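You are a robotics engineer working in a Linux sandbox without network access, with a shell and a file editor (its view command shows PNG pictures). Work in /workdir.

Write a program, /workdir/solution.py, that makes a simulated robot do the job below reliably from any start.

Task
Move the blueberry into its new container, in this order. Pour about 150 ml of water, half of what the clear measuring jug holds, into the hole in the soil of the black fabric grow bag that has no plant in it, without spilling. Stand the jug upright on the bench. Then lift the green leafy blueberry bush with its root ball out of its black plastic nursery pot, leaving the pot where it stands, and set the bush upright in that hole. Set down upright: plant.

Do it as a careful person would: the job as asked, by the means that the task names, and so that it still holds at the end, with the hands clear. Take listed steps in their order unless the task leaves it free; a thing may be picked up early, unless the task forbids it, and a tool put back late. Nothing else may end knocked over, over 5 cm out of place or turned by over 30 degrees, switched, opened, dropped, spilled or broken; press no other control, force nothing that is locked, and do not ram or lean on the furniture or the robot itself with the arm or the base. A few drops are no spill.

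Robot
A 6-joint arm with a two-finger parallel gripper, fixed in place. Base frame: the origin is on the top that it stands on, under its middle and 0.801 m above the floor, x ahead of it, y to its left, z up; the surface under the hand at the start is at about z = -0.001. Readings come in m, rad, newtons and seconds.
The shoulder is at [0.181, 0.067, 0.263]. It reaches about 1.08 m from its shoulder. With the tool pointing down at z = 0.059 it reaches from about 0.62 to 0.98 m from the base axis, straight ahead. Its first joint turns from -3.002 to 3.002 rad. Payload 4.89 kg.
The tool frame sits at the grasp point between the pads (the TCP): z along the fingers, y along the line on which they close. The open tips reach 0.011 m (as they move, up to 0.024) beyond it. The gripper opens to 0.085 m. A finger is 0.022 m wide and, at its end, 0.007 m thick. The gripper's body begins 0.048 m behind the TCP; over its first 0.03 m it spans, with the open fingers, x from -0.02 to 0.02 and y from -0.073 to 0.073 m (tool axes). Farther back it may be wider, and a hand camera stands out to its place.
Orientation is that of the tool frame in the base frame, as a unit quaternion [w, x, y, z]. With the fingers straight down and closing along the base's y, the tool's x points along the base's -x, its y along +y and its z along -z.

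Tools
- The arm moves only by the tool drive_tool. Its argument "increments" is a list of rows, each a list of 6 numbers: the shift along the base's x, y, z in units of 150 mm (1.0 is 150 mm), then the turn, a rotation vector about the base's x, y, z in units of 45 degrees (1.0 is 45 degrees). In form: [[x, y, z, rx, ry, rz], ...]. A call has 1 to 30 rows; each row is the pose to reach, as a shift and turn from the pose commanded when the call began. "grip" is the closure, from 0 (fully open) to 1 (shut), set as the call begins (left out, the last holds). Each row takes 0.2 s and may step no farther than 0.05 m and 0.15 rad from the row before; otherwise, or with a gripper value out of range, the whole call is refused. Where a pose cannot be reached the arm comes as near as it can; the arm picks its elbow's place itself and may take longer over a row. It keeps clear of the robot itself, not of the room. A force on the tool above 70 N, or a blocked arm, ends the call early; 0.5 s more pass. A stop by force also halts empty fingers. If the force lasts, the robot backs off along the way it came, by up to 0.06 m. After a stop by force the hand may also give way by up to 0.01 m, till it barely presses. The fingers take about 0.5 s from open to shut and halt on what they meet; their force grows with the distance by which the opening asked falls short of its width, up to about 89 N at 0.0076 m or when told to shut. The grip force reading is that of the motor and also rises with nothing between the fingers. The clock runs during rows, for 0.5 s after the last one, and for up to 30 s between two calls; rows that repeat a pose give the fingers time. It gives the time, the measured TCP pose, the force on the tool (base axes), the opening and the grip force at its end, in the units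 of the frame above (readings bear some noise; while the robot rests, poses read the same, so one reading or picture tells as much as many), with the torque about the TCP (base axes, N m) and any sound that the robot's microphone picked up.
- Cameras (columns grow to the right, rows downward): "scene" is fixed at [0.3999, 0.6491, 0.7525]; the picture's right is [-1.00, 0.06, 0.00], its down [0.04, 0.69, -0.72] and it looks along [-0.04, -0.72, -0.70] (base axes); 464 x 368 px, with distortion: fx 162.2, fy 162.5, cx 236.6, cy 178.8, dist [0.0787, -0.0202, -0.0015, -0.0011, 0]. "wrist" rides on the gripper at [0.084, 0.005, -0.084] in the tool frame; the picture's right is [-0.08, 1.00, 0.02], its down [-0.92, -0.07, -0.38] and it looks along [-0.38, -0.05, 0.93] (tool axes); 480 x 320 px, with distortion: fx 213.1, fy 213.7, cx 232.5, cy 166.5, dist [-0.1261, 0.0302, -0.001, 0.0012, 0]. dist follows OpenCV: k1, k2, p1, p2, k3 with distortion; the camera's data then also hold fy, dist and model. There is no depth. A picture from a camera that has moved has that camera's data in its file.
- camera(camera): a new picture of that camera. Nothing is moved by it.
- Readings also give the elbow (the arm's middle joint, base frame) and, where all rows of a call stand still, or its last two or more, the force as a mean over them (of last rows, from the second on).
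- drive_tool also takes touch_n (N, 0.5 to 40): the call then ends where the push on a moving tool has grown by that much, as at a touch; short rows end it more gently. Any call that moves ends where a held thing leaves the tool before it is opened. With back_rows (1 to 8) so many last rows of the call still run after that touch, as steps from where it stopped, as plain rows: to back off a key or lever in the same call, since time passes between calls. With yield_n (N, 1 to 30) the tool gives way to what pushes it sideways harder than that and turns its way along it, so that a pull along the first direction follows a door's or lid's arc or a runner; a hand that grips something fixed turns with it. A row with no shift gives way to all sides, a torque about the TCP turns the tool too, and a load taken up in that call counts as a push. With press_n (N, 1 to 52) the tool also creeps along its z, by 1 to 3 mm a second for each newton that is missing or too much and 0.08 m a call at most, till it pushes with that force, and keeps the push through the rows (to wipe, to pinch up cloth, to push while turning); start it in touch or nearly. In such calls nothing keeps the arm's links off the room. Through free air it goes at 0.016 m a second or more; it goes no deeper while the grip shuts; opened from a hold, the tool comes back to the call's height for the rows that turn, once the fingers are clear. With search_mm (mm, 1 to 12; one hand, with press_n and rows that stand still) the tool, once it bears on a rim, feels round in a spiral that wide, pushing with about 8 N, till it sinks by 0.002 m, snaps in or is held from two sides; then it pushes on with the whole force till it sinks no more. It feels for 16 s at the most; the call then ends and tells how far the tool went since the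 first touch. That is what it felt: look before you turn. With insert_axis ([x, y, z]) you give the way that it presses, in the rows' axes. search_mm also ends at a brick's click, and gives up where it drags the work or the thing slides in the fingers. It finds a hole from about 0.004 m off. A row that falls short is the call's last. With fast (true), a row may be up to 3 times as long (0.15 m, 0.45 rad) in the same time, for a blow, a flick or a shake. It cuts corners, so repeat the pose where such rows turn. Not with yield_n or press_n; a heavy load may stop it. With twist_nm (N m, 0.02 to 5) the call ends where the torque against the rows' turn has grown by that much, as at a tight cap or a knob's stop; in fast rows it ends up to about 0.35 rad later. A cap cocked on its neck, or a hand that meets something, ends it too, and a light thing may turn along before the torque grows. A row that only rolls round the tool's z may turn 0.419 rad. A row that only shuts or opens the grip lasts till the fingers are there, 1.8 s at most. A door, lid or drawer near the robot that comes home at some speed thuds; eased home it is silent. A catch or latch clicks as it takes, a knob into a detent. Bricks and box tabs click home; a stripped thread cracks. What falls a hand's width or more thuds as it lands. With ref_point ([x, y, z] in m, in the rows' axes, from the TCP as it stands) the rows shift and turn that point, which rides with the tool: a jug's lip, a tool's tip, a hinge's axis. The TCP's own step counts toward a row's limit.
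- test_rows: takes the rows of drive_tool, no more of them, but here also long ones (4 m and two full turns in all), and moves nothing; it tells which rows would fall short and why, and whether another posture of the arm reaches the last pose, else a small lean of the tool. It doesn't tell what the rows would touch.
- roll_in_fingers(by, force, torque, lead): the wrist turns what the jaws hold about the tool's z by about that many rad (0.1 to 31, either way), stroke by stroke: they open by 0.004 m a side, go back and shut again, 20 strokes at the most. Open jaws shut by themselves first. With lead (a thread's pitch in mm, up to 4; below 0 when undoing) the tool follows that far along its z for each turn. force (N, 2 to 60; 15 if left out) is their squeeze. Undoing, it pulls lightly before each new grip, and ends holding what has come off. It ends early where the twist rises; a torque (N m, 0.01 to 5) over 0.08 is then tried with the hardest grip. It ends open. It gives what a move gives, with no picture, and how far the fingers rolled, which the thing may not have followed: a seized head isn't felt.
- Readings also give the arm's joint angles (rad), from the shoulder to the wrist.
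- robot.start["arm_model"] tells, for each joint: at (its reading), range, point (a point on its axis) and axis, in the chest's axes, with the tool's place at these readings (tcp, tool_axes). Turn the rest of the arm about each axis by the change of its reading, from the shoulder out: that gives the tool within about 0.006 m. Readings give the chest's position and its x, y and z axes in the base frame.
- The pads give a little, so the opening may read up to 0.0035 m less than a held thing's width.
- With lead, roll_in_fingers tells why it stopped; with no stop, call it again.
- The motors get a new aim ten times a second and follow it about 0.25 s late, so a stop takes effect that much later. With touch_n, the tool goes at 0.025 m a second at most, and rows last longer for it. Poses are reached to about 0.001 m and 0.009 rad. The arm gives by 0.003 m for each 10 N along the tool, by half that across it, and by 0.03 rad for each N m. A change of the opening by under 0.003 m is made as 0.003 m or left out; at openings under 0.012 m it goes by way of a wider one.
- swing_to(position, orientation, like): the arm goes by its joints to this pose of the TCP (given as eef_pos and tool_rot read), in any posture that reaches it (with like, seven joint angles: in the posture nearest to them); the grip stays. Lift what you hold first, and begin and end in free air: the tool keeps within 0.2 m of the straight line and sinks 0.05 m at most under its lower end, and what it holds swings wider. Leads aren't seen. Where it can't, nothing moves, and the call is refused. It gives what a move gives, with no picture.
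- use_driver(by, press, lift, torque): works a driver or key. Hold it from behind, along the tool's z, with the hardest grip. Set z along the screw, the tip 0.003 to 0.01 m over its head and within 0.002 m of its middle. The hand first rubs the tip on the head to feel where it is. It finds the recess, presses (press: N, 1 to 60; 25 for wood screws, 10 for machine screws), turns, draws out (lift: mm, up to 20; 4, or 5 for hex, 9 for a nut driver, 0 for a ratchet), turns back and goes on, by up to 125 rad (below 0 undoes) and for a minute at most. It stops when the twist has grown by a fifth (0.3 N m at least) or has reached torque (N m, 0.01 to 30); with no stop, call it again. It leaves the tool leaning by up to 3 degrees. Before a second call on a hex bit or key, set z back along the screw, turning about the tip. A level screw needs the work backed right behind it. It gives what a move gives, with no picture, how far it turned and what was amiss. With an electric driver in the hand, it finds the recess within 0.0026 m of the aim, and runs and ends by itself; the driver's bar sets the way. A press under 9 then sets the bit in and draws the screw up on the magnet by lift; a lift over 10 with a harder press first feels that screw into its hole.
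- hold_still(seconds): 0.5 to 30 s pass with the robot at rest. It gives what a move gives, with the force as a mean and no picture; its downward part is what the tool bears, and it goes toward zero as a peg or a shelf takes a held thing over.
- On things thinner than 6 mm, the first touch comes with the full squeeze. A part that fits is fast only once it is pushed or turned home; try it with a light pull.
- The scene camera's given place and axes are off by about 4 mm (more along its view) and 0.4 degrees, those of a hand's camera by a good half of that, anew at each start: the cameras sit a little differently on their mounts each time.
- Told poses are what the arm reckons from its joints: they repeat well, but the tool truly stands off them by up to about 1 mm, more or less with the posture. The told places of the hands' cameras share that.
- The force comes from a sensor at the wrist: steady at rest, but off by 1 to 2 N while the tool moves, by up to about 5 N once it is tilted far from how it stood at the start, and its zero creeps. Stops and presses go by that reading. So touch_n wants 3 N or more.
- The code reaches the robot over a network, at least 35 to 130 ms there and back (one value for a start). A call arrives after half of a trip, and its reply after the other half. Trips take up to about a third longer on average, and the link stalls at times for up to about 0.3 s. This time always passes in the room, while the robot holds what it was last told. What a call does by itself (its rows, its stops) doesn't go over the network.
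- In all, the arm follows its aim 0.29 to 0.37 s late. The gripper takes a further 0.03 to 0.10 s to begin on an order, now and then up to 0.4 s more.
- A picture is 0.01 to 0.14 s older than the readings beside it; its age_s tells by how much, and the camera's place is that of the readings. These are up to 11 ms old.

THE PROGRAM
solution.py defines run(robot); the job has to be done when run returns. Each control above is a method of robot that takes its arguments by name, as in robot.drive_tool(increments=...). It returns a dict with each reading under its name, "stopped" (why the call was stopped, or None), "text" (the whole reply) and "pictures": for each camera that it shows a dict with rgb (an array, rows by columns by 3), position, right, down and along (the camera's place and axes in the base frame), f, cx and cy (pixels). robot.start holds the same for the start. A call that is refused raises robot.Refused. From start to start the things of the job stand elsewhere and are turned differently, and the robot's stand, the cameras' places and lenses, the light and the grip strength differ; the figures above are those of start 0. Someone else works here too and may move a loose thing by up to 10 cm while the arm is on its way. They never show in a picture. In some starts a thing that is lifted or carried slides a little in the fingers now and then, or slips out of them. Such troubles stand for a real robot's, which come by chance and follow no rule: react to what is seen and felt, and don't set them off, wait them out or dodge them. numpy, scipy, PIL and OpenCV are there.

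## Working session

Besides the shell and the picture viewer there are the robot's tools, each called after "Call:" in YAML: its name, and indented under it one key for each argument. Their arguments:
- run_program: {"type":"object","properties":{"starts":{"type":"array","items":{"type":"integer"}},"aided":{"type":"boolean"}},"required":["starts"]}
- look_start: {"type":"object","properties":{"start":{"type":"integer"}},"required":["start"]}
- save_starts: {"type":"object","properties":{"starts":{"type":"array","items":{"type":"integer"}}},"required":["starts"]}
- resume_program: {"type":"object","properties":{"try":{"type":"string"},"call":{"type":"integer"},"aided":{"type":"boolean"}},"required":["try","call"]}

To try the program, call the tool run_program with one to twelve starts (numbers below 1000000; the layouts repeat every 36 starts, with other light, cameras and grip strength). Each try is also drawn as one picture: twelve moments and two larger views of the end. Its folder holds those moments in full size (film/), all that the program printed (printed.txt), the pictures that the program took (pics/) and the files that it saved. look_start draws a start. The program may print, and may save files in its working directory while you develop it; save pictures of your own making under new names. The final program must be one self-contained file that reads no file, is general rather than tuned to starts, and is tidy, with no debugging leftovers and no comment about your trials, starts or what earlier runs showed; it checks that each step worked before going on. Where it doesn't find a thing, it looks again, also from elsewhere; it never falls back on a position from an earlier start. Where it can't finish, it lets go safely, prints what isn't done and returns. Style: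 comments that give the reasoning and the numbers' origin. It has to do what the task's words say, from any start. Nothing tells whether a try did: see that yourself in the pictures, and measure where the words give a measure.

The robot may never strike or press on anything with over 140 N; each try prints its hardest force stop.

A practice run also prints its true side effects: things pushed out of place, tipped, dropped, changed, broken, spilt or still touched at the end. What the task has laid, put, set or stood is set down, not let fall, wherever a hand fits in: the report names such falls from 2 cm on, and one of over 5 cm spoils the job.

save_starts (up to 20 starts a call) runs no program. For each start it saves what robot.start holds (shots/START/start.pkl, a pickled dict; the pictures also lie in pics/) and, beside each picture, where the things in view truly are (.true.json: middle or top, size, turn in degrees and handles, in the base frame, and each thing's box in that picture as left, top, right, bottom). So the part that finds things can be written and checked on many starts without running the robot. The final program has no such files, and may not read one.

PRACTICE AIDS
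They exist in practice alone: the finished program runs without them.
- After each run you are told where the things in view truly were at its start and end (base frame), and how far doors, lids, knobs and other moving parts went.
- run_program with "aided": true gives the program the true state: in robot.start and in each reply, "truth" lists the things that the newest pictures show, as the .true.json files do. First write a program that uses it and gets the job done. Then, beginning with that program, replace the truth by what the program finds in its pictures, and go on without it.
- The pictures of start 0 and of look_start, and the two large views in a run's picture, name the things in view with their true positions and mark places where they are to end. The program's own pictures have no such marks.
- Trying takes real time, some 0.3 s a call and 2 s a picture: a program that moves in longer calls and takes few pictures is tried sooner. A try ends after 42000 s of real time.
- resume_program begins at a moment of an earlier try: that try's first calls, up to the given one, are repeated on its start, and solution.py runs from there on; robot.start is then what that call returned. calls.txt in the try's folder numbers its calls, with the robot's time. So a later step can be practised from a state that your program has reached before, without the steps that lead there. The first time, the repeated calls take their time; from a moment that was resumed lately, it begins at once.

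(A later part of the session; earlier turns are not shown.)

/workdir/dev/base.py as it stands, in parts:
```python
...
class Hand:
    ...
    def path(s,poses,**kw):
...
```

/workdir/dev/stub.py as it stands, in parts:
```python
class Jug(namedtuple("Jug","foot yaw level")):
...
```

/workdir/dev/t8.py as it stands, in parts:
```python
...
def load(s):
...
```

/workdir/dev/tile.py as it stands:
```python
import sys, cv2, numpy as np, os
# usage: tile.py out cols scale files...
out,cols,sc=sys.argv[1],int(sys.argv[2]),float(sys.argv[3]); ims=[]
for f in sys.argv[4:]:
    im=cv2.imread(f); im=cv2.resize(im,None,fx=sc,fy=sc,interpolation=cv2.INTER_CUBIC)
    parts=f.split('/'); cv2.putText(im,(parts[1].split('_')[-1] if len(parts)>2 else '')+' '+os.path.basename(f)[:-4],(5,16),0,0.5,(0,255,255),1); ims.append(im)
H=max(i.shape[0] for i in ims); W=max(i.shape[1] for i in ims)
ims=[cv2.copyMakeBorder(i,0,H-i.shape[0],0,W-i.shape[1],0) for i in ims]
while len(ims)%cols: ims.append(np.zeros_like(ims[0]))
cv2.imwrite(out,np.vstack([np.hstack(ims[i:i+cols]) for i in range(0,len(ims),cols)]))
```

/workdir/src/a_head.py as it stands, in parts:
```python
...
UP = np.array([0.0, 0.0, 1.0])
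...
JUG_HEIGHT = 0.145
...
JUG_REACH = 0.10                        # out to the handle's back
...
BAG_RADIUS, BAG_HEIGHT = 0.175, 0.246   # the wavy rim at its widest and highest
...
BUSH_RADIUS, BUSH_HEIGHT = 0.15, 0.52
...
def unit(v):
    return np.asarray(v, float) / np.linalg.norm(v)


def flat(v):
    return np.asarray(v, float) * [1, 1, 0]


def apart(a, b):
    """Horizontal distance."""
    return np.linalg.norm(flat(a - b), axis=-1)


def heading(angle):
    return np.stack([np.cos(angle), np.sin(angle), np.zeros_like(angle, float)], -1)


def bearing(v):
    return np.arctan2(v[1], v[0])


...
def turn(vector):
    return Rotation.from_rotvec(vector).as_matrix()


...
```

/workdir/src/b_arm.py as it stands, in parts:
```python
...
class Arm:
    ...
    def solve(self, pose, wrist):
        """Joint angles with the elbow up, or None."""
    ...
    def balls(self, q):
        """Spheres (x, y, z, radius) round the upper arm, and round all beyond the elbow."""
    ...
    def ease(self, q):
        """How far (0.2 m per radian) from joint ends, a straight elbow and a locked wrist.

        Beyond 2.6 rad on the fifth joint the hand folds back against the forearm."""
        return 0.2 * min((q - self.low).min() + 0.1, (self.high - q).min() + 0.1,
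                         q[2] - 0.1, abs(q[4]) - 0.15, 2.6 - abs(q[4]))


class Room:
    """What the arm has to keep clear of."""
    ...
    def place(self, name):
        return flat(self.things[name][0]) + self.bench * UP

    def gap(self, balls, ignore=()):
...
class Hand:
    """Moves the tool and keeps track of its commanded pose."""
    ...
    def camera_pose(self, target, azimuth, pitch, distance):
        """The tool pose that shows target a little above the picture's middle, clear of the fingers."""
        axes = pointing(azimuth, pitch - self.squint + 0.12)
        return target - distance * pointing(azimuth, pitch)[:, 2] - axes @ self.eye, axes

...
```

```bash
cd /workdir && cat src/d_jug.py src/e_bush.py
```

```text
# ---------------------------------------------------------------- pouring

PINCH_HEIGHT = 0.115    # the pads lie wholly below the rim, which stays 18 mm short of the palm
PINCH_OPENING = 0.04
OVER_RIM = 0.07 * UP    # from the pinch to where the fingertips are clear of the rim
CARRY_HEIGHT = BAG_HEIGHT + 0.045
STEEPEST_POUR = np.radians(74)
DRAIN_TIME = 4.0
POUR_EDGE = -0.06


def wall_pinch(angle, lean, camera_side):
    """The tool's pose in the jug frame, astride the wall at this angle from the handle."""
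    down = np.array([[0.0, camera_side, 0], [camera_side, 0, 0], [0, 0, -1]])
    axes = turn([0, JUG_FLARE, 0]) @ turn([camera_side * lean, 0, 0]) @ down
    height = PINCH_HEIGHT + 0.015 * lean        # a leaning palm hangs lower on one side
    return compose((np.zeros(3), turn(angle * UP)), (np.array([jug_radius(height), 0, height]), axes))


def water_kept(tilt):
    """What stays in the jug at this tilt: all that lies lower than the spout."""
    z = np.linspace(JUG_FLOOR, JUG_HEIGHT, 200)
    radius = jug_radius(z)
    edge = POUR_EDGE + (JUG_LIP[2] - z) / np.tan(tilt)
    angle = np.arccos(np.clip(-edge / radius, -1, 1))
    return 1e6 * np.mean(radius ** 2 * (angle - np.sin(2 * angle) / 2)) * (z[-1] - z[0])


def pouring_pose(hole, azimuth, tilt):
    """The jug tilted towards azimuth, its lip over the hole, as low as the bag's rim allows."""
    axes = turn((azimuth + np.pi) * UP) @ turn([0, -tilt, 0])
    heel = min((axes @ ([-JUG_RADIUS, 0, 0] - JUG_LIP))[2], 0)
    lowest = np.interp(tilt, [0, 1], [CARRY_HEIGHT, BAG_HEIGHT + 0.025])
    lip = hole - 0.02 * heading(azimuth) + (lowest - heel) * UP     # the stream arcs forward
    return lip - axes @ JUG_LIP, axes


def carry_way(room, jug, goal, spin, low):
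    """Upright jug poses from its place to goal: round the bush, and high only near the bag."""
    way = []
    for s in (1 - np.cos(np.linspace(0, np.pi, 30))) / 2:       # eased, so that nothing slops
        spot = flat(jug.foot + s * (goal - jug.foot))
        off = flat(spot - room.place("bush"))
        spot += unit(off) * max(0.0, BUSH_RADIUS + 0.21 - np.linalg.norm(off)) * min(1, 4 * s, 4 - 4 * s)
        beside = apart(spot, room.place("bag")) - BAG_RADIUS - JUG_REACH
        height = np.interp(beside, [0.03, 0.2], [CARRY_HEIGHT, low])
        way.append((spot + (room.bench + height) * UP, turn((jug.yaw + s * spin) * UP)))
    return way


def holding(jug_poses, pinch):
    return [compose(pose, pinch) for pose in jug_poses]


def pinch_margin(hand, jug, pinch):
    at = compose(jug.pose, pinch)
    return hand.margin([shifted(at, OVER_RIM), at], WRIST_UNDER, ["jug"])


def pouring_choices(hand):
    """(margin, pinch, azimuth) for the pinches and directions in which the arm can pour."""
    hole, choices = hand.room.place("bag"), []
    # Fingers along the wall's slope seat themselves; beside the spout they stay dry.
    for angle in np.radians([-90, 90, -65, 65, -110, 110]):
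        for camera_side in (1, -1):
            pinch, found = wall_pinch(angle, 0.0, camera_side), []
            for azimuth in np.radians(np.arange(0, 360, 10)):
                poses = [pouring_pose(hole, azimuth, t) for t in np.linspace(STEEPEST_POUR, 0, 8)]
                found.append((hand.margin(holding(poses, pinch), WRIST_UNDER, ["jug"]), azimuth))
            choices += [(m, pinch, azimuth) for m, azimuth in sorted(found)[-2:] if m > 0.02]
    return sorted(choices, key=lambda choice: -choice[0])


def plan_pour(hand, jug, choices, least=0.025):
    """The best (pinch, azimuth, way) for the jug as it stands, or None."""
    hole, best = hand.room.place("bag"), None
    for margin, pinch, azimuth in choices:
        if margin <= least or pinch_margin(hand, jug, pinch) <= least:
            continue
        short = wrap(azimuth + np.pi - jug.yaw)
        for spin in (short, short - 2 * np.pi * np.sign(short)):
            way = carry_way(hand.room, jug, pouring_pose(hole, azimuth, 0.0)[0], spin, 0.05)
            poses = holding([shifted(jug.pose, OVER_RIM), jug.pose] + way, pinch)
            worst = min(margin, hand.margin(poses, WRIST_UNDER, ["jug"]))
            if worst > least:
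                least, best = worst, (pinch, azimuth, way)
                break
    return best


def plan_fetch(hand, jug, choices, is_free):
    """(pinch, way) that stands an awkwardly placed jug where it can be taken for pouring."""
    inward = bearing(hand.arm.root - jug.foot)
    spots = [jug.foot + distance * heading(inward + side)
             for distance in (0.06, 0.12, 0.18, 0.24, 0.3) for side in (0, -0.5, 0.5, -1.2, 1.2)]
    spots = [jug.foot] + [spot for spot in spots if is_free(spot)]
    # A leaning hand reaches farther but holds less surely, so it comes last.
    for lean in (0.0, 0.25, 0.5, 0.7):
        pinches = [wall_pinch(angle, lean, camera_side) for camera_side in (1, -1)
                   for angle in np.radians([-90, 90, -55, 55, -125, 125])]
        rated = sorted(((pinch_margin(hand, jug, p), p) for p in pinches), key=lambda r: -r[0])
        pinches = [pinch for margin, pinch in rated if margin > 0.025]
        for spot in spots if pinches else []:
            for spin in np.radians([0, -45, 45, -90, 90, -135, 135]):
                way = carry_way(hand.room, jug, spot, spin, 0.02)
                for pinch in pinches:
                    if hand.margin(holding([jug.pose] + way[::3], pinch), WRIST_UNDER, ["jug"]) > 0.02:
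                        moved = jug._replace(foot=spot, yaw=jug.yaw + spin)
                        if pinch_margin(hand, moved, pinch) > 0.02 and plan_pour(hand, moved, choices, 0.04):
                            return pinch, way
                        break
    raise GiveUp("the jug stands where the arm cannot take it")


def take_jug(hand, jug, pinch):
    """Pinch the wall.  False, with the hand clear again, if the jug is not where it was seen."""
    at = compose(jug.pose, pinch)
    above = shifted(at, OVER_RIM)
    if not hand.travel(shifted(above, 0.02 * UP), WRIST_UNDER) and not hand.travel(above, WRIST_UNDER):
        raise GiveUp("no clear way to the jug")
    view = hand.look()
    if not jug_unmoved(view, jug):
        return False
    hand.grip(PINCH_OPENING)
    hand.move([above])
    if hand.follow([at], touch=4):
        hand.grip(0.0)
        hand.holding = 0.002 < hand.opening < 0.012     # the wall, and its curve across the pads
    if not hand.holding:
        leave_jug(hand)
    return hand.holding


def leave_jug(hand):
    hand.release(PINCH_OPENING)
    hand.move([shifted(hand.pose, OVER_RIM)], speed=0.08)


def stand_jug(hand, pinch):
    """Lower the jug until the bench bears it, however far it may have slid, and let go."""
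    hanging = hand.upward_force()
    lowest = hand.room.bench + pinch[0][2] - 0.015
    for _ in range(4):
        hand.follow([shifted(hand.pose, (lowest - hand.pose[0][2]) * UP)], speed=0.02, touch=5)
        if hand.upward_force() > hanging + 1.5:         # a half-full jug weighs 2.5 N or more
            break
    leave_jug(hand)


def pour(hand, jug, plan, tilt, accept_slide):
    """With the jug pinched: pour to this tilt and stand it back.  False if it wants a new grip."""
    pinch, azimuth, way = plan
    hover = compose(shifted(jug.pose, 0.05 * UP), pinch)
    hand.move([hover], speed=0.05)
    hand.move(holding(way[:1], pinch), speed=0.1)
    held = pinch_now(hand.look(), jug, pinch)
    secure = accept_slide or held[0][2] - pinch[0][2] < 0.012      # the pads are still all on the wall
    if secure:
        hole = hand.room.place("bag")
        tilts = [pouring_pose(hole, azimuth, t) for t in np.linspace(0, tilt, 17)]
        hand.move(holding(way, held))
        hand.move(holding(tilts[:13], held), spin=0.3)
        hand.move(holding(tilts[13:], held), spin=0.06)     # slowly while it runs, for a thin stream
        hand.upward_force(DRAIN_TIME)
        hand.move(holding(tilts[::-1], held), spin=0.3)
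        hand.move(holding(way[::-1], held))
    hand.move([hover], speed=0.1)
    stand_jug(hand, pinch)
    return secure


def water_hole(hand):
    choices = pouring_choices(hand)
    if not choices:
        raise GiveUp("the arm cannot tilt the jug over the hole")
    jug = find_jug(hand)
    full = water_volume(jug.level)
    keep = full - (150 + full / 2) / 2      # between "150 ml" and "half", where they differ
    tilt, regrips = brentq(lambda t: water_kept(t) - keep, 0.3, 1.55), 0
    for _ in range(10):
        plan, poured = plan_pour(hand, jug, choices), False
        try:
            if plan is None:
                pinch, way = plan_fetch(hand, jug, choices, free_bench(hand, jug))
                if take_jug(hand, jug, pinch):
                    hand.move(holding(way, pinch), speed=0.06)
                    stand_jug(hand, pinch)
            elif take_jug(hand, jug, plan[0]):
                poured = pour(hand, jug, plan, min(tilt, STEEPEST_POUR), regrips >= 2)
                regrips += not poured
        except Slipped:
            leave_jug(hand)
        hand.room.things["jug"] = (flat(compose(hand.pose, inverse(plan[0] if plan else pinch))[0]), JUG_REACH, JUG_HEIGHT)
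        jug = find_jug(hand)
        surplus = water_volume(jug.level) - keep
        if poured and surplus < 18:
            return full - water_volume(jug.level)
        if poured:
            aim = max(water_kept(tilt) - surplus, 10)
            tilt = brentq(lambda t: water_kept(t) - aim, 0.3, 1.55)
    raise GiveUp("the jug could not be held and poured")


# ---------------------------------------------------------------- transplanting

CANE_OPENING = 0.02     # wider jaws close on the cane's leaves instead of parting them
CANE_PITCH = -0.12      # square to a cane that leans outwards
GENTLE = 48             # squeeze: twice what the bush's 22 N need, two thirds of what crushes it
STIFFNESS = 2300        # of arm and fingers together, up and down, with the tool level


def tipped(pose, foot, share):
    """The tool pose with the bush tipped over its far edge; at share 1 it would hang so.

    Held off its axis, the bush must swing until its weight is under the fingers.  Leading
    it there while it still stands keeps it from dragging the pot or scraping the hole."""
    offset = flat(foot - pose[0])
    angle = np.arctan2(np.linalg.norm(offset) - 0.005, pose[0][2] - foot[2] - BUSH_MASS_HEIGHT)
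    edge = foot + BALL_FOOT * unit(offset)
    rotation = turn(np.cross(UP, unit(offset)) * angle * share)
    return edge + rotation @ (pose[0] - edge), rotation @ pose[1]


def backed(pose, distance):
    return shifted(pose, -distance * pose[1][:, 2])


def lifting_way(room, grasp, planted):
    """Tool poses from the hanging bush in its pot to the hanging bush over the hole."""
    start = tipped(grasp, room.place("bush"), 1)
    end = tipped(planted, room.place("bag") + HOLE_FLOOR * UP, 1)
    spin, way = turn_between(start[1], end[1]), []
    # 45 mm to spare over pot and bag, as the cane may slide until a bend catches in the pads.
    over_pot, over_bag = POT_HEIGHT + 0.045, BAG_HEIGHT + 0.045
    for across, turned, lift in ((0, 0, 0.02), (0, 0, 0.1), (0, 0.35, over_pot),
                                 (0.2, 0.55, over_bag), (1, 1, over_bag)):
        way.append((start[0] + across * flat(end[0] - start[0]) + lift * UP, turn(spin * turned) @ start[1]))
    return way + [shifted(end, 0.05 * UP)]


def plan_planting(hand, grasp):
    """(margin, tool pose with the bush upright in the hole), for the bush's best turn there."""
    room, best = hand.room, (-1.0, None)
    on_bush = shifted(grasp, -room.place("bush"))
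    for spin in np.radians(np.arange(-120, 121, 4)):
        planted = compose((room.place("bag") + HOLE_FLOOR * UP, turn(spin * UP)), on_bush)
        margin = hand.margin([backed(planted, 0.075), planted], WRIST_OVER, ["bush"])
        if margin > max(best[0], 0):
            margin = min(margin, hand.margin(lifting_way(room, grasp, planted), WRIST_OVER, ["bush"]))
            best = max(best, (margin, planted), key=lambda b: b[0])
    return best


def plan_transplant(hand, canes):
    """(grasp, planted) for the first of the canes and approaches that the arm can manage."""
    for point, azimuth in canes:
        grasp = backed((point, pointing(azimuth, CANE_PITCH)), 0.005)   # shut pads reach past the TCP
        if hand.margin([backed(grasp, 0.14), grasp], WRIST_OVER, ["bush"]) > 0.02:
            margin, planted = plan_planting(hand, grasp)
            if margin > 0.005:
                return grasp, planted
    raise GiveUp("no cane of the bush can be reached")


def grip_gently(hand):
    """Close on the cane.  On thin things the squeeze comes out unevenly, so go by its reading."""
    for _ in range(10):
        hand.grip(0.0022)
        if hand.reading["gripper_force"] < 5:
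            break
        if hand.reading["gripper_force"] > GENTLE:
            hand.grip(0.0)
            hand.grip(max(hand.opening - 0.0015, 0.002))
        if 5 < hand.reading["gripper_force"] <= GENTLE:
            return hand.opening < 0.008         # a bunch of leaves would be thicker
        hand.grip(CANE_OPENING)
    return False


def leave_cane(hand):
    """Open, and back out along the fingers, feeling for twigs that catch on the hand."""
    hand.release(CANE_OPENING)
    start = hand.pose
    far = next((d for d in (0.2, 0.16, 0.13, 0.11, 0.09)
                if hand.margin([start, backed(start, d)], WRIST_OVER, ["bush"]) > 0), 0.075)
    for dodge in ([0, 0, 0], [0.008, 0, 0], [-0.008, 0, 0], [0, -0.007, 0], [0, 0.007, 0]):
        aside = start[1] @ dodge
        gone = (start[0] - hand.pose[0]) @ start[1][:, 2]
        hand.follow([shifted(backed(start, max(gone - 0.015, 0)), aside)], speed=0.03)
        if hand.follow([shifted(backed(start, far), aside)], touch=3.5):
            return
    hand.follow([backed(start, far)], speed=0.02)


def lift_bush(hand, grasp, planted):
    """Take the cane and carry the bush over the hole.  Its weight, or None if it was not gripped."""
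    if not hand.travel(backed(grasp, 0.14), WRIST_OVER):
        raise GiveUp("no clear way to the bush")
    hand.grip(CANE_OPENING)
    free = hand.upward_force()
    if not (hand.follow([grasp], touch=3.5) and grip_gently(hand)):     # 5 N would tip it over
        return None
    hand.holding = True
    pot, way = hand.room.place("bush"), lifting_way(hand.room, grasp, planted)
    hand.move([shifted(tipped(grasp, pot, s), 0.02 * s * UP) for s in (0.5, 1)], speed=0.03)
    hand.move(way[:3], speed=0.05, spin=0.15)
    weight = free - hand.upward_force(2.0)
    if weight < 5:
        return None
    hand.look(); hand.robot.camera(camera="scene")  # DEV
    hand.move(way[3:5], speed=0.07, spin=0.15)
    hand.upward_force(2.0)      # lets the swing die down before the ball enters the hole
    hand.move([shifted(way[5], 0.11 * UP)], speed=0.06)
    return weight


def set_bush(hand, planted, weight):
    """Lower the hanging bush until the hole's floor takes it, then stand it up and unload it."""
    floor = hand.room.place("bag") + HOLE_FLOOR * UP
    landing = tipped(planted, floor, 1)
    free = hand.upward_force(2.0) + weight
    for _ in range(8):
        hand.follow([shifted(landing, -0.03 * UP)], touch=0.3 * weight)
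        if hand.pose[0][2] < landing[0][2] + 0.04 and free - hand.upward_force() < 0.8 * weight:
            break
    else:
        raise GiveUp("the root ball does not reach the bottom of the hole")
    planted = shifted(planted, (hand.pose[0][2] - landing[0][2]) * UP)
    for share in (0.75, 0.5, 0.25, 0.0, 0.0):
        hand.move([tipped(planted, floor, share)], speed=0.03)
        borne = free - hand.upward_force(0.5)
        planted = shifted(planted, np.clip((0.6 * weight * share - borne) / STIFFNESS, -0.006, 0.006) * UP)
    hand.move([planted], speed=0.03)


def transplant(hand):
    room = hand.room
    for attempt in range(5):
        find_pot(hand)
        grasp, planted = plan_transplant(hand, find_canes(hand, attempt))
        try:
            weight = lift_bush(hand, grasp, planted)
            if weight:
                set_bush(hand, planted, weight)
                break
        except Slipped:
            pass
        leave_cane(hand)
    else:
        raise GiveUp("the bush could not be held")
    leave_cane(hand)
    room.things["pot"] = (room.place("bush"), POT_RADIUS, POT_HEIGHT)
    room.things["bush"] = (room.place("bag"), BUSH_RADIUS, BUSH_HEIGHT + HOLE_FLOOR)
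    # So near the base the hand cannot back away any farther: turn the whole arm aside.
    root = hand.arm.root
    side = np.sign(np.cross(room.place("bag") - root, hand.pose[0] - root)[2]) or 1.0
    hand.move([compose((root, turn(side * angle * UP)), shifted(hand.pose, -root))
               for angle in np.linspace(0.1, 0.8, 8)], speed=0.08)
```

```bash
cd /workdir && cat dev/stub.py dev/aided.py dev/fake.py dev/pio.py
```

```text
class Jug(namedtuple("Jug","foot yaw level")):
    @property
    def pose(self): return self.foot,turn(self.yaw*UP)
def jug_radius(z): return JUG_RADIUS+JUG_FLARE*(z-JUG_FLOOR)
import pickle
LOG=open('log.txt','w'); TR={}; DATA=[]; TAG=['']
def log(*a): print(*a,file=LOG,flush=True)
def upd(r):
    for x in (r.get('truth') or []): TR[x['name']]=x
class View:
    def __init__(s,pic,pose,opening):
        DATA.append(dict(tag=TAG[0],pic={k:v for k,v in pic.items()},pose=pose,opening=opening,truth=dict(TR)))
class Spy:
    def __init__(s,r): s.r=r; s.start=r.start; s.Refused=r.Refused; upd(r.start)
    def __getattr__(s,n):
        def f(**k):
            r=getattr(s.r,n)(**k); upd(r)
            if n!='camera':
                ex=[l[:110] for l in r['text'].split('\n') if ':' not in l or 'reach' in l or 'sound' in l]
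                log('  ',n[:5],r['clock'],r['eef_pos'],r.get('mean force',r['wrist_force']),r['finger_gap'],r['gripper_force'],{a:round(b,3) for a,b in k.items() if a in('grip','touch_n')},
                  *[(TR[t]['centre'],TR[t]['yaw'],TR[t]['tilt']) for t in [('blueberry plant' if TAG[0][:3] in('pot','can','bus','end') else 'measuring jug')]],(r['stopped'] or '')[:60],ex or '')
            return r
        return f
def true_jug():
    j=TR['measuring jug']; a=np.radians(j['yaw']); return Jug(np.array([*j['centre'][:2],j['foot_top_z'][0]])-0.0105*heading(a),a,LEVEL[0])
def true_pot():
    pl=TR['blueberry plant']; B=turn(UP*np.radians(pl['yaw']+178)); return np.array(pl['centre'])+B@[0.011,0.018,-0.261],B
LEVEL=[0.047]
def water_volume(level):
    a,b=JUG_RADIUS,jug_radius(level); return 1e6*np.pi*(level-JUG_FLOOR)*(a*a+a*b+b*b)/3
def find_jug(hand):
    TAG[0]='jug' if LEVEL[0]>0.04 else 'jug2'; c=true_jug().foot; az=bearing(c-hand.arm.root); t=c+0.09*UP+np.random.normal(0,0.006,3)
    hand.grip(0.085)
    hand.look_from([hand.camera_pose(t,az+a,1.5,0.27) for a in (0,0.4,-0.4)],1,1)
    hand.look_from([hand.camera_pose(t,az+a,p,0.26) for a,p in ((1.2,0.95),(0.9,1.05),(0.6,1.1),(0.3,1.0),(0,0.9))],1,1)
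    hand.look_from([hand.camera_pose(t,az+a,p,0.26) for a,p in ((-1.2,1.0),(-0.9,1.0),(-0.6,1.0))],1,1)
    jug=true_jug(); hand.room.things['jug']=(jug.foot,JUG_REACH,JUG_HEIGHT); TAG[0]='above'; return jug
def jug_unmoved(view,jug): TAG[0]='held'; return apart(true_jug().foot,jug.foot)<0.006
def pinch_now(view,jug,pinch): LEVEL[0]=0.025; return pinch
def free_bench(hand,jug): return lambda s:min(apart(s,hand.room.place('bag')),apart(s,hand.room.place('bush')))>0.33
def find_pot(hand):
    TAG[0]='bag'; c=hand.room.place('bag'); az=bearing(c-hand.arm.root)
    if hand.wrist==1: hand.look_from([hand.camera_pose(c+0.15*UP,az,1.55,0.42)],1,1)
    TAG[0]='pot'; c,B=true_pot(); az=bearing(c-hand.arm.root); hand.room.things['bush']=(c,BUSH_RADIUS,BUSH_HEIGHT)
    for A in ((-0.9,-0.8,-0.7,-0.6),(-0.35,-0.25),(0.15,0.05)):
        hand.look_from([hand.camera_pose(c+0.13*UP,az+a,0.62,0.48) for a in A],-1,1)
def find_canes(hand,attempt):
    TAG[0]='cane'; c,B=true_pot(); az=bearing(c-hand.arm.root)
    hand.look_from([hand.camera_pose(c+0.41*UP,az+a,0.17,0.27) for a in (0.3,0.15,0,-0.2,-0.4,-0.6)],-1,6)
    c,B=true_pot(); g=c+B@[-0.047,0.013,0.403]; TAG[0]='bush'
    return [(g,bearing(c-g)+a) for a in np.radians([0,-4,-8,-12,-16])]
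def run(robot):
    robot=Spy(robot); room=Room(); hand=Hand(robot,room); TAG[0]='start'
    for k in ('scene','wrist'): View(robot.start['pictures'][k],hand.pose if k=='wrist' else None,0.085)
    rnd=np.random.default_rng(int(robot.start['eef_pos'][0]*1e4)); dt=np.radians(rnd.integers(-4,3))
    global pour
    p0=pour
    def pour(hand,jug,plan,tilt,a): log('POUR',np.degrees(tilt+dt),np.degrees(bearing(plan[0][0]))); return p0(hand,jug,plan,tilt+dt,a)
    try:
        hand.move([(np.array([*hand.pose[0][:2],0.6]),hand.pose[1])]); TAG[0]='survey'
        for a in (-0.6,0.15):
            hand.move([(flat(hand.arm.root)+0.52*heading(a)+0.62*UP,pointing(a,np.pi/2)@turn(np.pi*UP))]); hand.look()
        jug=true_jug(); room.bench=jug.foot[2]; pot=true_pot()[0]; hole=np.array(TR['open grow bag']['centre'])
        room.things={'bag':(hole,BAG_RADIUS,BAG_HEIGHT),'bush':(pot,BUSH_RADIUS,BUSH_HEIGHT),'jug':(jug.foot,JUG_REACH,JUG_HEIGHT)}
        n=np.cross(UP,unit(flat(pot-hole))); room.back=(hole-0.16*n,n)
        water_hole(hand); transplant(hand)
        TAG[0]='end'; hand.grip(0.085); a=bearing(hole-hand.arm.root)
        hand.look_from([hand.camera_pose((hole+pot)/2+0.1*UP,a+b,0.7,0.65) for b in (-1.2,-1.0,-0.8,-0.6)],-1,1); View(robot.camera(camera='scene')['pictures']['scene'],None,0)
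        log('END',TR['blueberry plant'],TR.get('black nursery pot'),pot)
    except GiveUp as e: print('GIVEUP',e)
    finally: pickle.dump(DATA,open('data.pkl','wb'))
# kinematic stand-in for the robot: checks the planning offline
import pickle,json,sys,numpy as np,os,time
from scipy.spatial.transform import Rotation
src=open('/workdir/solution.py').read(); os.makedirs('/tmp/fk',exist_ok=True); os.chdir('/tmp/fk')
for s in map(int,sys.argv[1:]):
    G={}; exec(src,G)
    d=pickle.load(open(f'/workdir/shots/{s}/start.pkl','rb')); T={}
    for c in ('scene','wrist'):
        for t in json.load(open(f'/workdir/shots/{s}/pics/000_{c}.true.json'))['things']: T[t['name']]=t
    d['truth']=list(T.values()); arm=G['Arm'](d)
    class F:
        Refused=RuntimeError; start=d; gap=0.085; clock=0; w=1; fz=0; n=0
        p=np.array(d['eef_pos']); R=Rotation.from_quat(np.roll(d['tool_rot'],-1)).as_matrix(); q=np.array(d['joint angles'])[[0,1,3,4,5,6]]
        def rep(s): return dict(stopped=None,text='a:b',clock=round(s.clock,1),eef_pos=s.p.round(4).tolist(),tool_rot=np.roll(Rotation.from_matrix(s.R).as_quat(),1),wrist_force=[0,0,s.fz],finger_gap=s.gap,gripper_force=30*(s.gap<0.005),pictures=d['pictures'],**{'joint angles':np.insert(s.q,2,0)})
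        def drive_tool(s,increments,grip=None,touch_n=None):
            if grip is not None: s.gap=max(0.085*(1-grip),0.004); s.fz=-22*(s.gap<0.005)
            if touch_n: s.fz=0
            p0,R0=s.p,s.R
            for r in np.array(increments):
                p=p0+0.15*r[:3]; R=G['turn'](r[3:]*np.pi/4)@R0
                assert np.linalg.norm(p-s.p)<0.05 and np.linalg.norm(G['turn_between'](s.R,R))<0.15
                q=arm.solve((p,R),s.w)
                if q is None or abs(q-s.q).max()>0.8: print('  bad row',G['TAG'],p.round(2),s.q.round(2))
                s.p,s.R=p,R; s.q=s.q if q is None else q; s.clock+=0.2
            s.clock+=0.6; return s.rep()
        def swing_to(s,position,orientation,like):
            s.p=np.array(position); s.R=Rotation.from_quat(np.roll(orientation,-1)).as_matrix(); s.q=np.delete(like,2); s.w=np.sign(s.q[4]); return s.rep()
        def hold_still(s,seconds): s.clock+=seconds; return s.rep()
        def camera(s,camera): return s.rep()
    f=F(); t=time.time(); G['run'](f)
    from collections import Counter
    print(s,round(f.clock),'%.1f'%(time.time()-t),' '.join('%s%d'%kv for kv in Counter(x['tag'] for x in G['DATA']).items()))
import glob, os
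def loadpic(f):
    d=json.load(open(f[:-4]+'.json')); d={k:(np.array(v) if isinstance(v,list) else v) for k,v in d.items()}
    d['rgb']=cv2.imread(f)[:,:,::-1].copy(); return d
def proj(pic,P):
    d=np.asarray(P)-pic['position']; z=d@pic['along']; x=d@pic['right']/z; y=d@pic['down']/z
    k1,k2,p1,p2,k3=pic['dist']; r2=np.minimum(x*x+y*y,4); g=1+r2*(k1+r2*(k2+r2*k3))
    return np.stack([pic['f']*(x*g+2*p1*x*y+p2*(r2+2*x*x))+pic['cx'],pic['fy']*(y*g+p1*(r2+2*y*y)+2*p2*x*y)+pic['cy']],-1)
def samp(img,uv,border=np.nan):
    uv=uv.astype(np.float32); return cv2.remap(img.astype(np.float32),uv[...,0],uv[...,1],cv2.INTER_LINEAR,borderValue=(border,)*4)
```

View /workdir/start0/pics/000_scene.png

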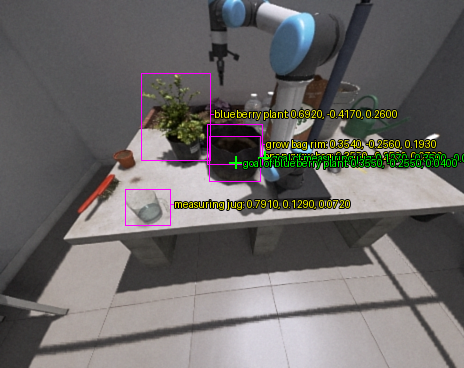

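```bash
cd /workdir && cat > dev/mk.sh <<'E'
#!/bin/bash
cd /workdir; cat src/a_head.py src/b_arm.py dev/stub.py src/d_jug.py src/e_bush.py dev/aided.py > solution.py
E
chmod +x dev/mk.sh; dev/mk.sh; time python dev/fake.py 0 1 10 31; cat dev/ex13.py | head -120
```

```text
GIVEUP no clear way to the bush
0 136 1.0 start2 survey2 jug3 above1 held1 jug23 bag1 pot1
GIVEUP no clear way to the bush
1 138 1.1 start2 survey2 jug2 above1 held1 jug23 bag1 pot1
10 158 1.0 start2 survey2 jug2 above1 held1 jug21 bag1 bush1 end1
GIVEUP no clear way to the bush
31 127 1.0 start2 survey2 jug2 above1 held1 jug22 bag1 pot1
def run(robot):
    np.set_printoptions(precision=3,suppress=True,linewidth=250)
    T=truth(robot.start); h=Hand(robot); u=UR(robot.start); f=open('log.txt','w'); sn=startno(robot)
    pot,B,a0=potframe(T)
    g=pot+B@[-0.047,0.013,0.403]; d=unit((pot-g)*[1,1,0]); az=np.arctan2(d[1],d[0]); R=aimR(az,-0.12)
    t=g-0.005*d
    R0=aimR(-0.3,0.17); p=np.array([0.55,-0.15,0.58])
    h.go([h.p[0],h.p[1],0.58]); h.go([0.5,0.02,0.58])
    h.swing(p,R0,seven(u.ik(p,R0,-1)))
    h.go(t-0.14*d+[0,0,0.05],aimR(az,0.1)); h.go(t-0.12*R[:,2],R,grip=gap2g(0.02))
    h.go(t-0.06*R[:,2])
    h.go(t,touch_n=3.5,step=0.02); print('in',(t-h.p)@d,h.last['wrist_force'],file=f)
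    for seq in ((0.003,),(0.002,),(0.0018,),(0,0.002),(0,0.0031),(0.008,0.002),(0.0055,0.002),(0.003,0.0018),(0.0025,),(0.003,)):
        o=str(seq)
        for w in seq:
            h.grip(gap2g(w),1); o+=' || %.4f %.0f'%(h.last['finger_gap'],h.last['gripper_force'])
            for k in range(3): r=robot.hold_still(seconds=0.7); o+=' | %.4f %.0f'%(r['finger_gap'],r['gripper_force'])
        print(o,file=f); h.grip(gap2g(0.02))
    h.go(t-0.15*R[:,2])
real	0m5.001s
user	0m4.552s
sys	0m0.114s
```

```bash
cd /workdir && ls runs/015_start0/pics runs/007_start29/pics; python dev/tile.py dev/a.png 3 1 runs/015_start0/pics/*wrist.png; python - <<'E'
import json
for t in json.load(open('/workdir/shots/0/pics/000_scene.true.json'))['things']: print(t)
E
cat dev/t3.py
```

```text
runs/007_start29/pics:
000_scene.json
000_scene.png
000_wrist.json
000_wrist.png
003_wrist.json
003_wrist.png
005_wrist.json
005_wrist.png
008_wrist.json
008_wrist.png
010_wrist.json
010_wrist.png
012_wrist.json
012_wrist.png
014_wrist.json
014_wrist.png
017_wrist.json
017_wrist.png
019_wrist.json
019_wrist.png
021_wrist.json
021_wrist.png
023_wrist.json
023_wrist.png
026_wrist.json
026_wrist.png
028_wrist.json
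028_wrist.png
030_wrist.json
030_wrist.png
032_wrist.json
032_wrist.png
034_wrist.json
034_wrist.png
037_wrist.json
037_wrist.png
039_wrist.json
039_wrist.png
041_wrist.json
041_wrist.png
043_wrist.json
043_wrist.png
045_wrist.json
045_wrist.png
048_wrist.json
048_wrist.png
050_wrist.json
050_wrist.png
052_wrist.json
052_wrist.png
054_wrist.json
054_wrist.png
056_wrist.json
056_wrist.png
059_wrist.json
059_wrist.png
061_wrist.json
061_wrist.png
063_wrist.json
063_wrist.png
065_wrist.json
065_wrist.png
067_wrist.json
067_wrist.png
070_wrist.json
070_wrist.png
072_wrist.json
072_wrist.png
074_wrist.json
074_wrist.png
076_wrist.json
076_wrist.png
078_wrist.json
078_wrist.png
081_wrist.json
081_wrist.png

runs/015_start0/pics:
000_scene.json
000_scene.png
000_wrist.json
000_wrist.png
032_wrist.json
032_wrist.png
034_wrist.json
034_wrist.png
037_wrist.json
037_wrist.png
038_scene.json
038_scene.png
042_wrist.json
042_wrist.png
047_wrist.json
047_wrist.png
052_wrist.json
052_wrist.png
{'name': 'measuring jug', 'centre': [0.791, 0.129, 0.072], 'size': [0.173, 0.12, 0.145], 'yaw': 176.0, 'tilt': 0, 'foot_top_z': [-0.001, 0.144], 'handles': [[0.711, 0.135, 0.079]], 'box': [125, 189, 170, 225]}
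{'name': 'open grow bag', 'centre': [0.355, -0.256, 0.076], 'size': [0.334, 0.335, 0.153], 'yaw': -178.0, 'tilt': 0, 'foot_top_z': [-0.001, 0.154], 'box': [209, 136, 260, 181]}
{'name': 'potting bench', 'top': [0.127, -0.35, -0.001], 'size': [2.04, 1.02], 'yaw': -178.0}
{'name': 'blueberry plant', 'centre': [0.692, -0.417, 0.26], 'size': [0.357, 0.321, 0.512], 'yaw': -178.0, 'tilt': 0, 'foot_top_z': [0.002, 0.517], 'box': [141, 73, 210, 160]}
{'name': 'planting hole', 'top': [0.355, -0.255, 0.04], 'size': [0.2, 0.2], 'yaw': -178.0}
{'name': 'grow bag rim', 'centre': [0.354, -0.256, 0.193], 'corners': [[0.401, -0.417, 0.235], [0.515, -0.229, 0.149], [0.367, -0.082, 0.238], [0.187, -0.283, 0.233]], 'top_z': 0.246, 'box': [207, 124, 262, 164]}
exec(open('dev/base.py').read()); exec(open('dev/kin.py').read()); exec(open('dev/pio.py').read())
F=sorted(glob.glob('runs/007_start29/pics/*wrist.png'))[11:34]
pics=[loadpic(f) for f in F]
pot=np.array([0.675,-0.439,0]); B=rotv([0,0,np.radians(-7)])
M=[]
for p in pics:
    im=p['rgb'].astype(np.float32); b=np.log(im[...,2]+8)
    bg=cv2.morphologyEx(cv2.GaussianBlur(b,(0,0),0.8),cv2.MORPH_CLOSE,np.ones((25,25)))
    g=np.log(im[...,1]+8)-b
    M.append(np.clip(np.maximum((np.minimum(bg,np.log(80))-b)/0.6,(g+0.08)/0.4),0,1))
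xs=np.arange(-0.14,0.14,0.00075); X,Y=np.meshgrid(xs,xs[::-1]); out=[]
for z in np.arange(0.29,0.515,0.015):
    P=np.stack([X,Y,np.full_like(X,z)],-1)@B.T+pot
    S=np.array([samp(m,proj(p,P)) for p,m in zip(pics,M)])
    v=np.exp(np.nanmean(np.log(S*0.9+0.1),0))**2
    im=cv2.cvtColor((v*255).astype(np.uint8),cv2.COLOR_GRAY2BGR)
    for k in (-0.1,-0.05,0,0.05,0.1):
      for j in (-0.1,-0.05,0,0.05,0.1): cv2.circle(im,(int((k+0.14)/0.00075),int((j+0.14)/0.00075)),1 if k or j else 3,(0,0,255),-1)
    cv2.putText(im,'%.3f'%z,(5,15),0,0.5,(0,255,255)); out.append(im)
out=out[:15]
cv2.imwrite('dev/a.png',np.vstack([np.hstack(out[i:i+5]) for i in range(0,15,5)]))
```

View /workdir/dev/a.png

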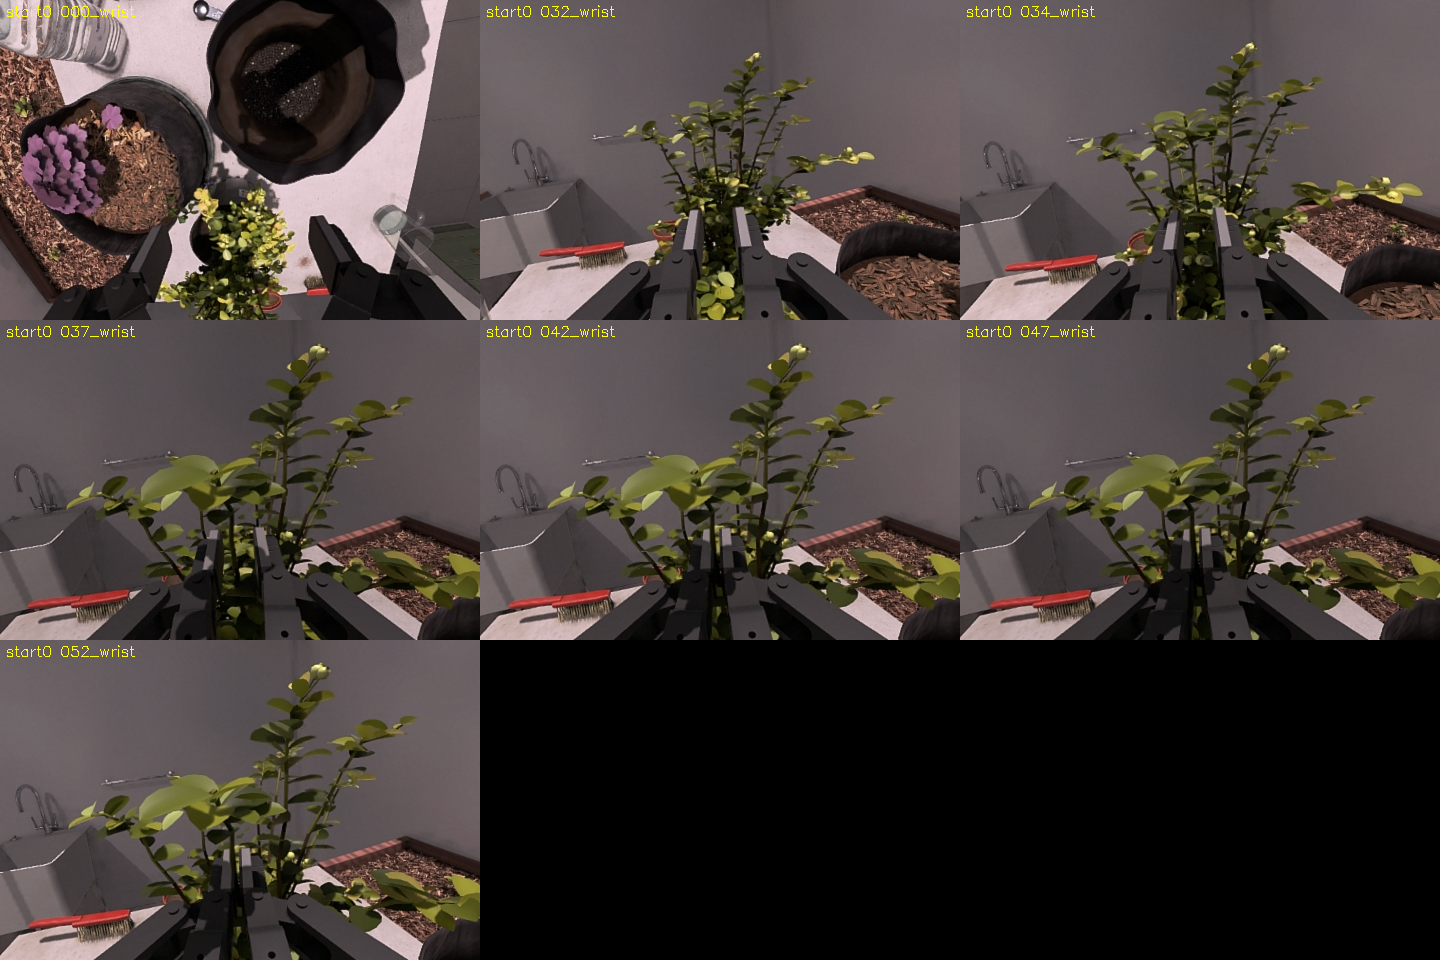

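```bash
cd /workdir && cat > dev/env.py <<'E'
import pickle,json,sys,numpy as np,os,time
from scipy.spatial.transform import Rotation
np.set_printoptions(precision=3,suppress=True,linewidth=200)
for f in ('a_head','b_arm'): exec(open(f'/workdir/src/{f}.py').read())
exec(open('/workdir/src/c_vision.py' if os.path.exists('/workdir/src/c_vision.py') else '/workdir/dev/stub.py').read())
for f in ('d_jug','e_bush'): exec(open(f'/workdir/src/{f}.py').read())
def tjug(T,level=0.047):
    j=T['measuring jug']; a=np.radians(j['yaw']); return Jug(np.array([*j['centre'][:2],j['foot_top_z'][0]])-0.0105*heading(a),a,level)
def tpot(T):
    pl=T['blueberry plant']; B=turn(UP*np.radians(pl['yaw']+178)); return np.array(pl['centre'])+B@[0.011,0.018,-0.261],B
def setup(s):
    d=pickle.load(open(f'/workdir/shots/{s}/start.pkl','rb')); T={}
    for c in ('scene','wrist'):
        for t in json.load(open(f'/workdir/shots/{s}/pics/000_{c}.true.json'))['things']: T[t['name']]=t
    class R: start=d
    room=Room(); hand=Hand(R,room); jug=tjug(T); room.bench=jug.foot[2]; pot=tpot(T)[0]; hole=np.array(T['open grow bag']['centre'])
    room.things={'bag':(hole,BAG_RADIUS,BAG_HEIGHT),'bush':(pot,BUSH_RADIUS,BUSH_HEIGHT),'jug':(jug.foot,JUG_REACH,JUG_HEIGHT)}
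    n=np.cross(UP,unit(flat(pot-hole))); room.back=(hole-0.16*n,n)
    return hand,T
def why(hand,pose,w,ign=()):
    q=hand.arm.solve(pose,w)
    if q is None: return '   X  '
    up,rest=hand.arm.balls(q); be=np.linalg.norm(up[:,None,:3]-rest[None,10:,:3],axis=2)
    c={'e':hand.arm.ease(q),'s':(be-rest[10:,3]).min()-0.06,'k':hand.room.gap(rest,list(hand.room.things))}
    for n in hand.room.things:
        if n not in ign: c[{'bag':'g','bush':'B','jug':'j','pot':'p'}[n]]=hand.room.gap(rest,[k for k in hand.room.things if k!=n])+1e-6
    k=min(c,key=c.get); return '%s%4d '%(k,c[k]*1000)
E
cat > dev/t9.py <<'E'
exec(open('/workdir/dev/env.py').read())
for s in (0,1,10,31,3,7,20):
    hand,T=setup(s); c=hand.room.place('bush'); az=bearing(c-hand.arm.root)
    print(s,'r',apart(c,hand.arm.root).round(2),hand.arm.low,hand.arm.high)
    for d in (0.27,0.33): print('  cane',d,*[why(hand,hand.camera_pose(c+0.41*UP,az+a,0.17,d),-1) for a in (0.6,0.45,0.3,0.15,0,-0.2,-0.4,-0.6,-0.8)])
    for w in (-1,1):
      for p,d in ((0.62,0.48),(0.75,0.45),(0.9,0.5)): print('  pot',w,p,d,*[why(hand,hand.camera_pose(c+0.13*UP,az+a,p,d),w) for a in (0.6,0.45,0.3,0.15,0,-0.2,-0.4,-0.6,-0.8,-1.0,-1.2,-1.5)])
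E
python dev/t9.py
```

```text
0 r 0.76 [-2.967 -1.658  0.035 -1.152 -2.967 -3.054] [2.967 1.955 2.862 4.765 2.967 3.054]
  cane 0.27 k -52  k  -1  B  -1  B  -1  B  -1  B  -1  B  -1  B  -1  e -17 
  cane 0.33 k -41  k -18  g  46  g  46  g  46  g  46  g  52  e  19  e -37 
  pot -1 0.62 0.48    X   k -39  k  -3  g  12  g  12  g  13  g  37  e   3  e -30     X      X      X  
  pot -1 0.75 0.45 k -48  k   0  k  49  g  50  g  50  g  50  g  57  e  36  e   2     X      X      X  
  pot -1 0.9 0.5    X   k  38  k  69  e 115  B 118  B 118  e 113  e  60  e  31  e  19     X      X  
  pot 1 0.62 0.48 k -68  k -28  g  12     X      X      X   g  12  e   3  e -30  e -37  e -25     X  
  pot 1 0.75 0.45 k -48  k   0  k  49  g  50  e  50     X   g  57  e  36  e   2  e -11  e  -8     X  
  pot 1 0.9 0.5 k  17  k  38  k  69  e 101  e  65     X   e  77  e  60  e  31  e  19  e  20     X  
1 r 0.82 [-2.967 -1.658  0.035 -1.152 -2.967 -3.054] [2.967 1.955 2.862 4.765 2.967 3.054]
  cane 0.27 k -57  B  -8  B  -8  B  -8  B  -8  B  -8  B  -8  B  -8  B  -8 
  cane 0.33 k -53  k -13  k  43  k  50  B  50  B  50  B  50  e  38  e -15 
  pot -1 0.62 0.48 k -61  k -33  g  10  g  10  g  10  g  10  g  47  e   7  e -39     X      X      X  
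  pot -1 0.75 0.45 k -41  k  -5  g  48  g  48  g  48  g  48  g  62  e  36  e  -8     X      X      X  
  pot -1 0.9 0.5 e  23  k  32  k  69  B 100  B 100  B 100  B 100  e  55  e  17     X      X      X  
  pot 1 0.62 0.48 k -61  k -33  g   9  g   4  g  10     X   g  -1  e   7  e -39  e -60  e -50     X  
  pot 1 0.75 0.45 k -41  k -14  k  33  g  40  e  36     X   g  37  e  36  e  -8  e -32  e -32     X  
  pot 1 0.9 0.5 k  26  k  32  k  59  k  81  e  46     X   e  59  e  55  e  17  e  -1  e  -4     X  
10 r 0.85 [-2.967 -1.658  0.035 -1.152 -2.967 -3.054] [2.967 1.955 2.862 4.765 2.967 3.054]
  cane 0.27 k -65  k -33  B  -9  B  -9  B  -9  B  -9  B  -9  B  -9  B  -9 
  cane 0.33 k -55  k -54  k  14  k  45  k  46  g  49  g  49  e  39  e -13 
  pot -1 0.62 0.48 k -97  k -51  k  -6  g   8  g   8  g   8  g  24  e  11  e -36     X      X      X  
  pot -1 0.75 0.45 k -68  k -21  k  12  g  45  g  45  g  45  g  47  e  38  e  -5     X      X      X  
  pot -1 0.9 0.5 k  23  k  30  k  40  k  90  B 102  B 102  B 102  e  57  e  19     X      X      X  
  pot 1 0.62 0.48 k -97  k -80  k -32  g   0  g   4     X   g -17  e  11  e -36  e -59  e -51     X  
  pot 1 0.75 0.45 k -68  k -48  k -36  k  11  e  33     X   g  36  e  38  e  -5  e -29  e -32     X  
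  pot 1 0.9 0.5 k  23  k  30  k  40  k  44  e  42     X   e  59  e  57  e  19  e   0  e  -3     X  
31 r 0.77 [-2.967 -1.658  0.035 -1.152 -2.967 -3.054] [2.967 1.955 2.862 4.765 2.967 3.054]
  cane 0.27 k -52  k -16  B  -5  B  -5  B  -5  B  -5  B  -5  B  -5  e -10 
  cane 0.33 k -41  k -34  k  36  g  53  g  53  g  53  B  53  e  26  e -29 
  pot -1 0.62 0.48    X   k -40  k   0  g  15  g  15  g  15  g  39  e   3  e -35     X      X      X  
  pot -1 0.75 0.45 k -59  k -12  k  34  g  53  g  53  g  53  g  61  e  36  e  -2     X      X      X  
  pot -1 0.9 0.5    X   k  38  k  59  B 106  B 106  B 106  B 106  e  58  e  25  e  10     X      X  
  pot 1 0.62 0.48 k -80  k -40  g  15  g  15  g  15     X   g   1  e   3  e -35  e -47  e -35     X  
  pot 1 0.75 0.45 k -59  k -12  k  32  g  53  e  49     X   g  53  e  36  e  -2  e -20  e -18     X  
  pot 1 0.9 0.5 k  23  k  38  k  59  k  72  e  58     X   e  69  e  58  e  25  e  10  e  10     X  
3 r 0.77 [-2.967 -1.658  0.035 -1.152 -2.967 -3.054] [2.967 1.955 2.862 4.765 2.967 3.054]
  cane 0.27 k -40  k -20  B   4  B   4  B   4  B   4  B   4  B   4  e -18 
  cane 0.33 k -32  k -30  k  33  g  56  g  56  g  56  g  59  e  18  e -38 
  pot -1 0.62 0.48    X   k -33  k   7  g  25  g  25  g  25  g  42  e   5  e -28     X      X      X  
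  pot -1 0.75 0.45 k -49  k  -5  k  34  g  62  g  62  g  62  g  64  e  39  e   4     X      X      X  
  pot -1 0.9 0.5    X   e  41  k  57  k 110  B 116  B 116  e 115  e  63  e  28  e  20     X      X  
  pot 1 0.62 0.48 k -86  k -33  k  17     X      X      X   g  19  e   5  e -28  e -36  e -25     X  
  pot 1 0.75 0.45 k -49  k  -5  k  34  g  62  e  55     X   g  64  e  39  e   4  e  -9  e  -7     X  
  pot 1 0.9 0.5 k  28  k  47  k  57  k  87  e  62     X   e  76  e  63  e  33  e  20  e  20     X  
7 r 0.79 [-2.967 -1.658  0.035 -1.152 -2.967 -3.054] [2.967 1.955 2.862 4.765 2.967 3.054]
  cane 0.27 k -50  B   0  B   0  B   0  B   0  B   0  B   0  B   0  e -12 
  cane 0.33 k -42  k  -3  g  50  g  50  g  50  g  50  B  58  e  25  e -30 
  pot -1 0.62 0.48 k -54  k -22  g  15  g  15  g  15  g  19  g  49  e   5  e -32     X      X      X  
  pot -1 0.75 0.45 k -35  k   5  g  54  g  54  g  54  g  54  g  67  e  37  e   0     X      X      X  
  pot -1 0.9 0.5    X   k  40  k  81  B 114  B 114  B 114  e 113  e  59  e  27  e  11     X      X  
  pot 1 0.62 0.48 k -53  k -22  g  15  g  15  g  15     X   g  18  e   5  e -32  e -44  e -33     X  
  pot 1 0.75 0.45 k -35  k   5  g  54  g  54  e  46     X   g  56  e  37  e   0  e -17  e -15     X  
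  pot 1 0.9 0.5 k  26  k  40  k  81  k 108  e  54     X   e  72  e  59  e  27  e  13  e  12     X  
20 r 0.8 [-2.967 -1.658  0.035 -1.152 -2.967 -3.054] [2.967 1.955 2.862 4.765 2.967 3.054]
  cane 0.27 k -57  k -16  B  -1  B  -1  B  -1  B  -1  B  -1  B  -1  e  -8 
  cane 0.33 k -47  k -35  k  36  g  50  g  50  g  50  g  52  e  28  e -25 
  pot -1 0.62 0.48 k -81  k -42  k   5  g  14  g  14  g  14  g  41  e   4  e -36     X      X      X  
  pot -1 0.75 0.45 k -60  k -13  k  31  g  52  g  52  g  52  g  61  e  35  e  -4     X      X      X  
  pot -1 0.9 0.5    X   k  38  k  59  k 110  B 110  B 110  B 110  e  56  e  22     X      X      X  
  pot 1 0.62 0.48 k -81  k -42  g  14  g  14  g  14     X   g   0  e   4  e -36  e -51  e -40     X  
  pot 1 0.75 0.45 k -60  k -19  k  15  g  52  e  41     X   g  49  e  35  e  -4  e -23  e -22     X  
  pot 1 0.9 0.5 k  25  k  38  k  59  k  61  e  50     X   e  68  e  56  e  22  e   6  e   6     X  
```

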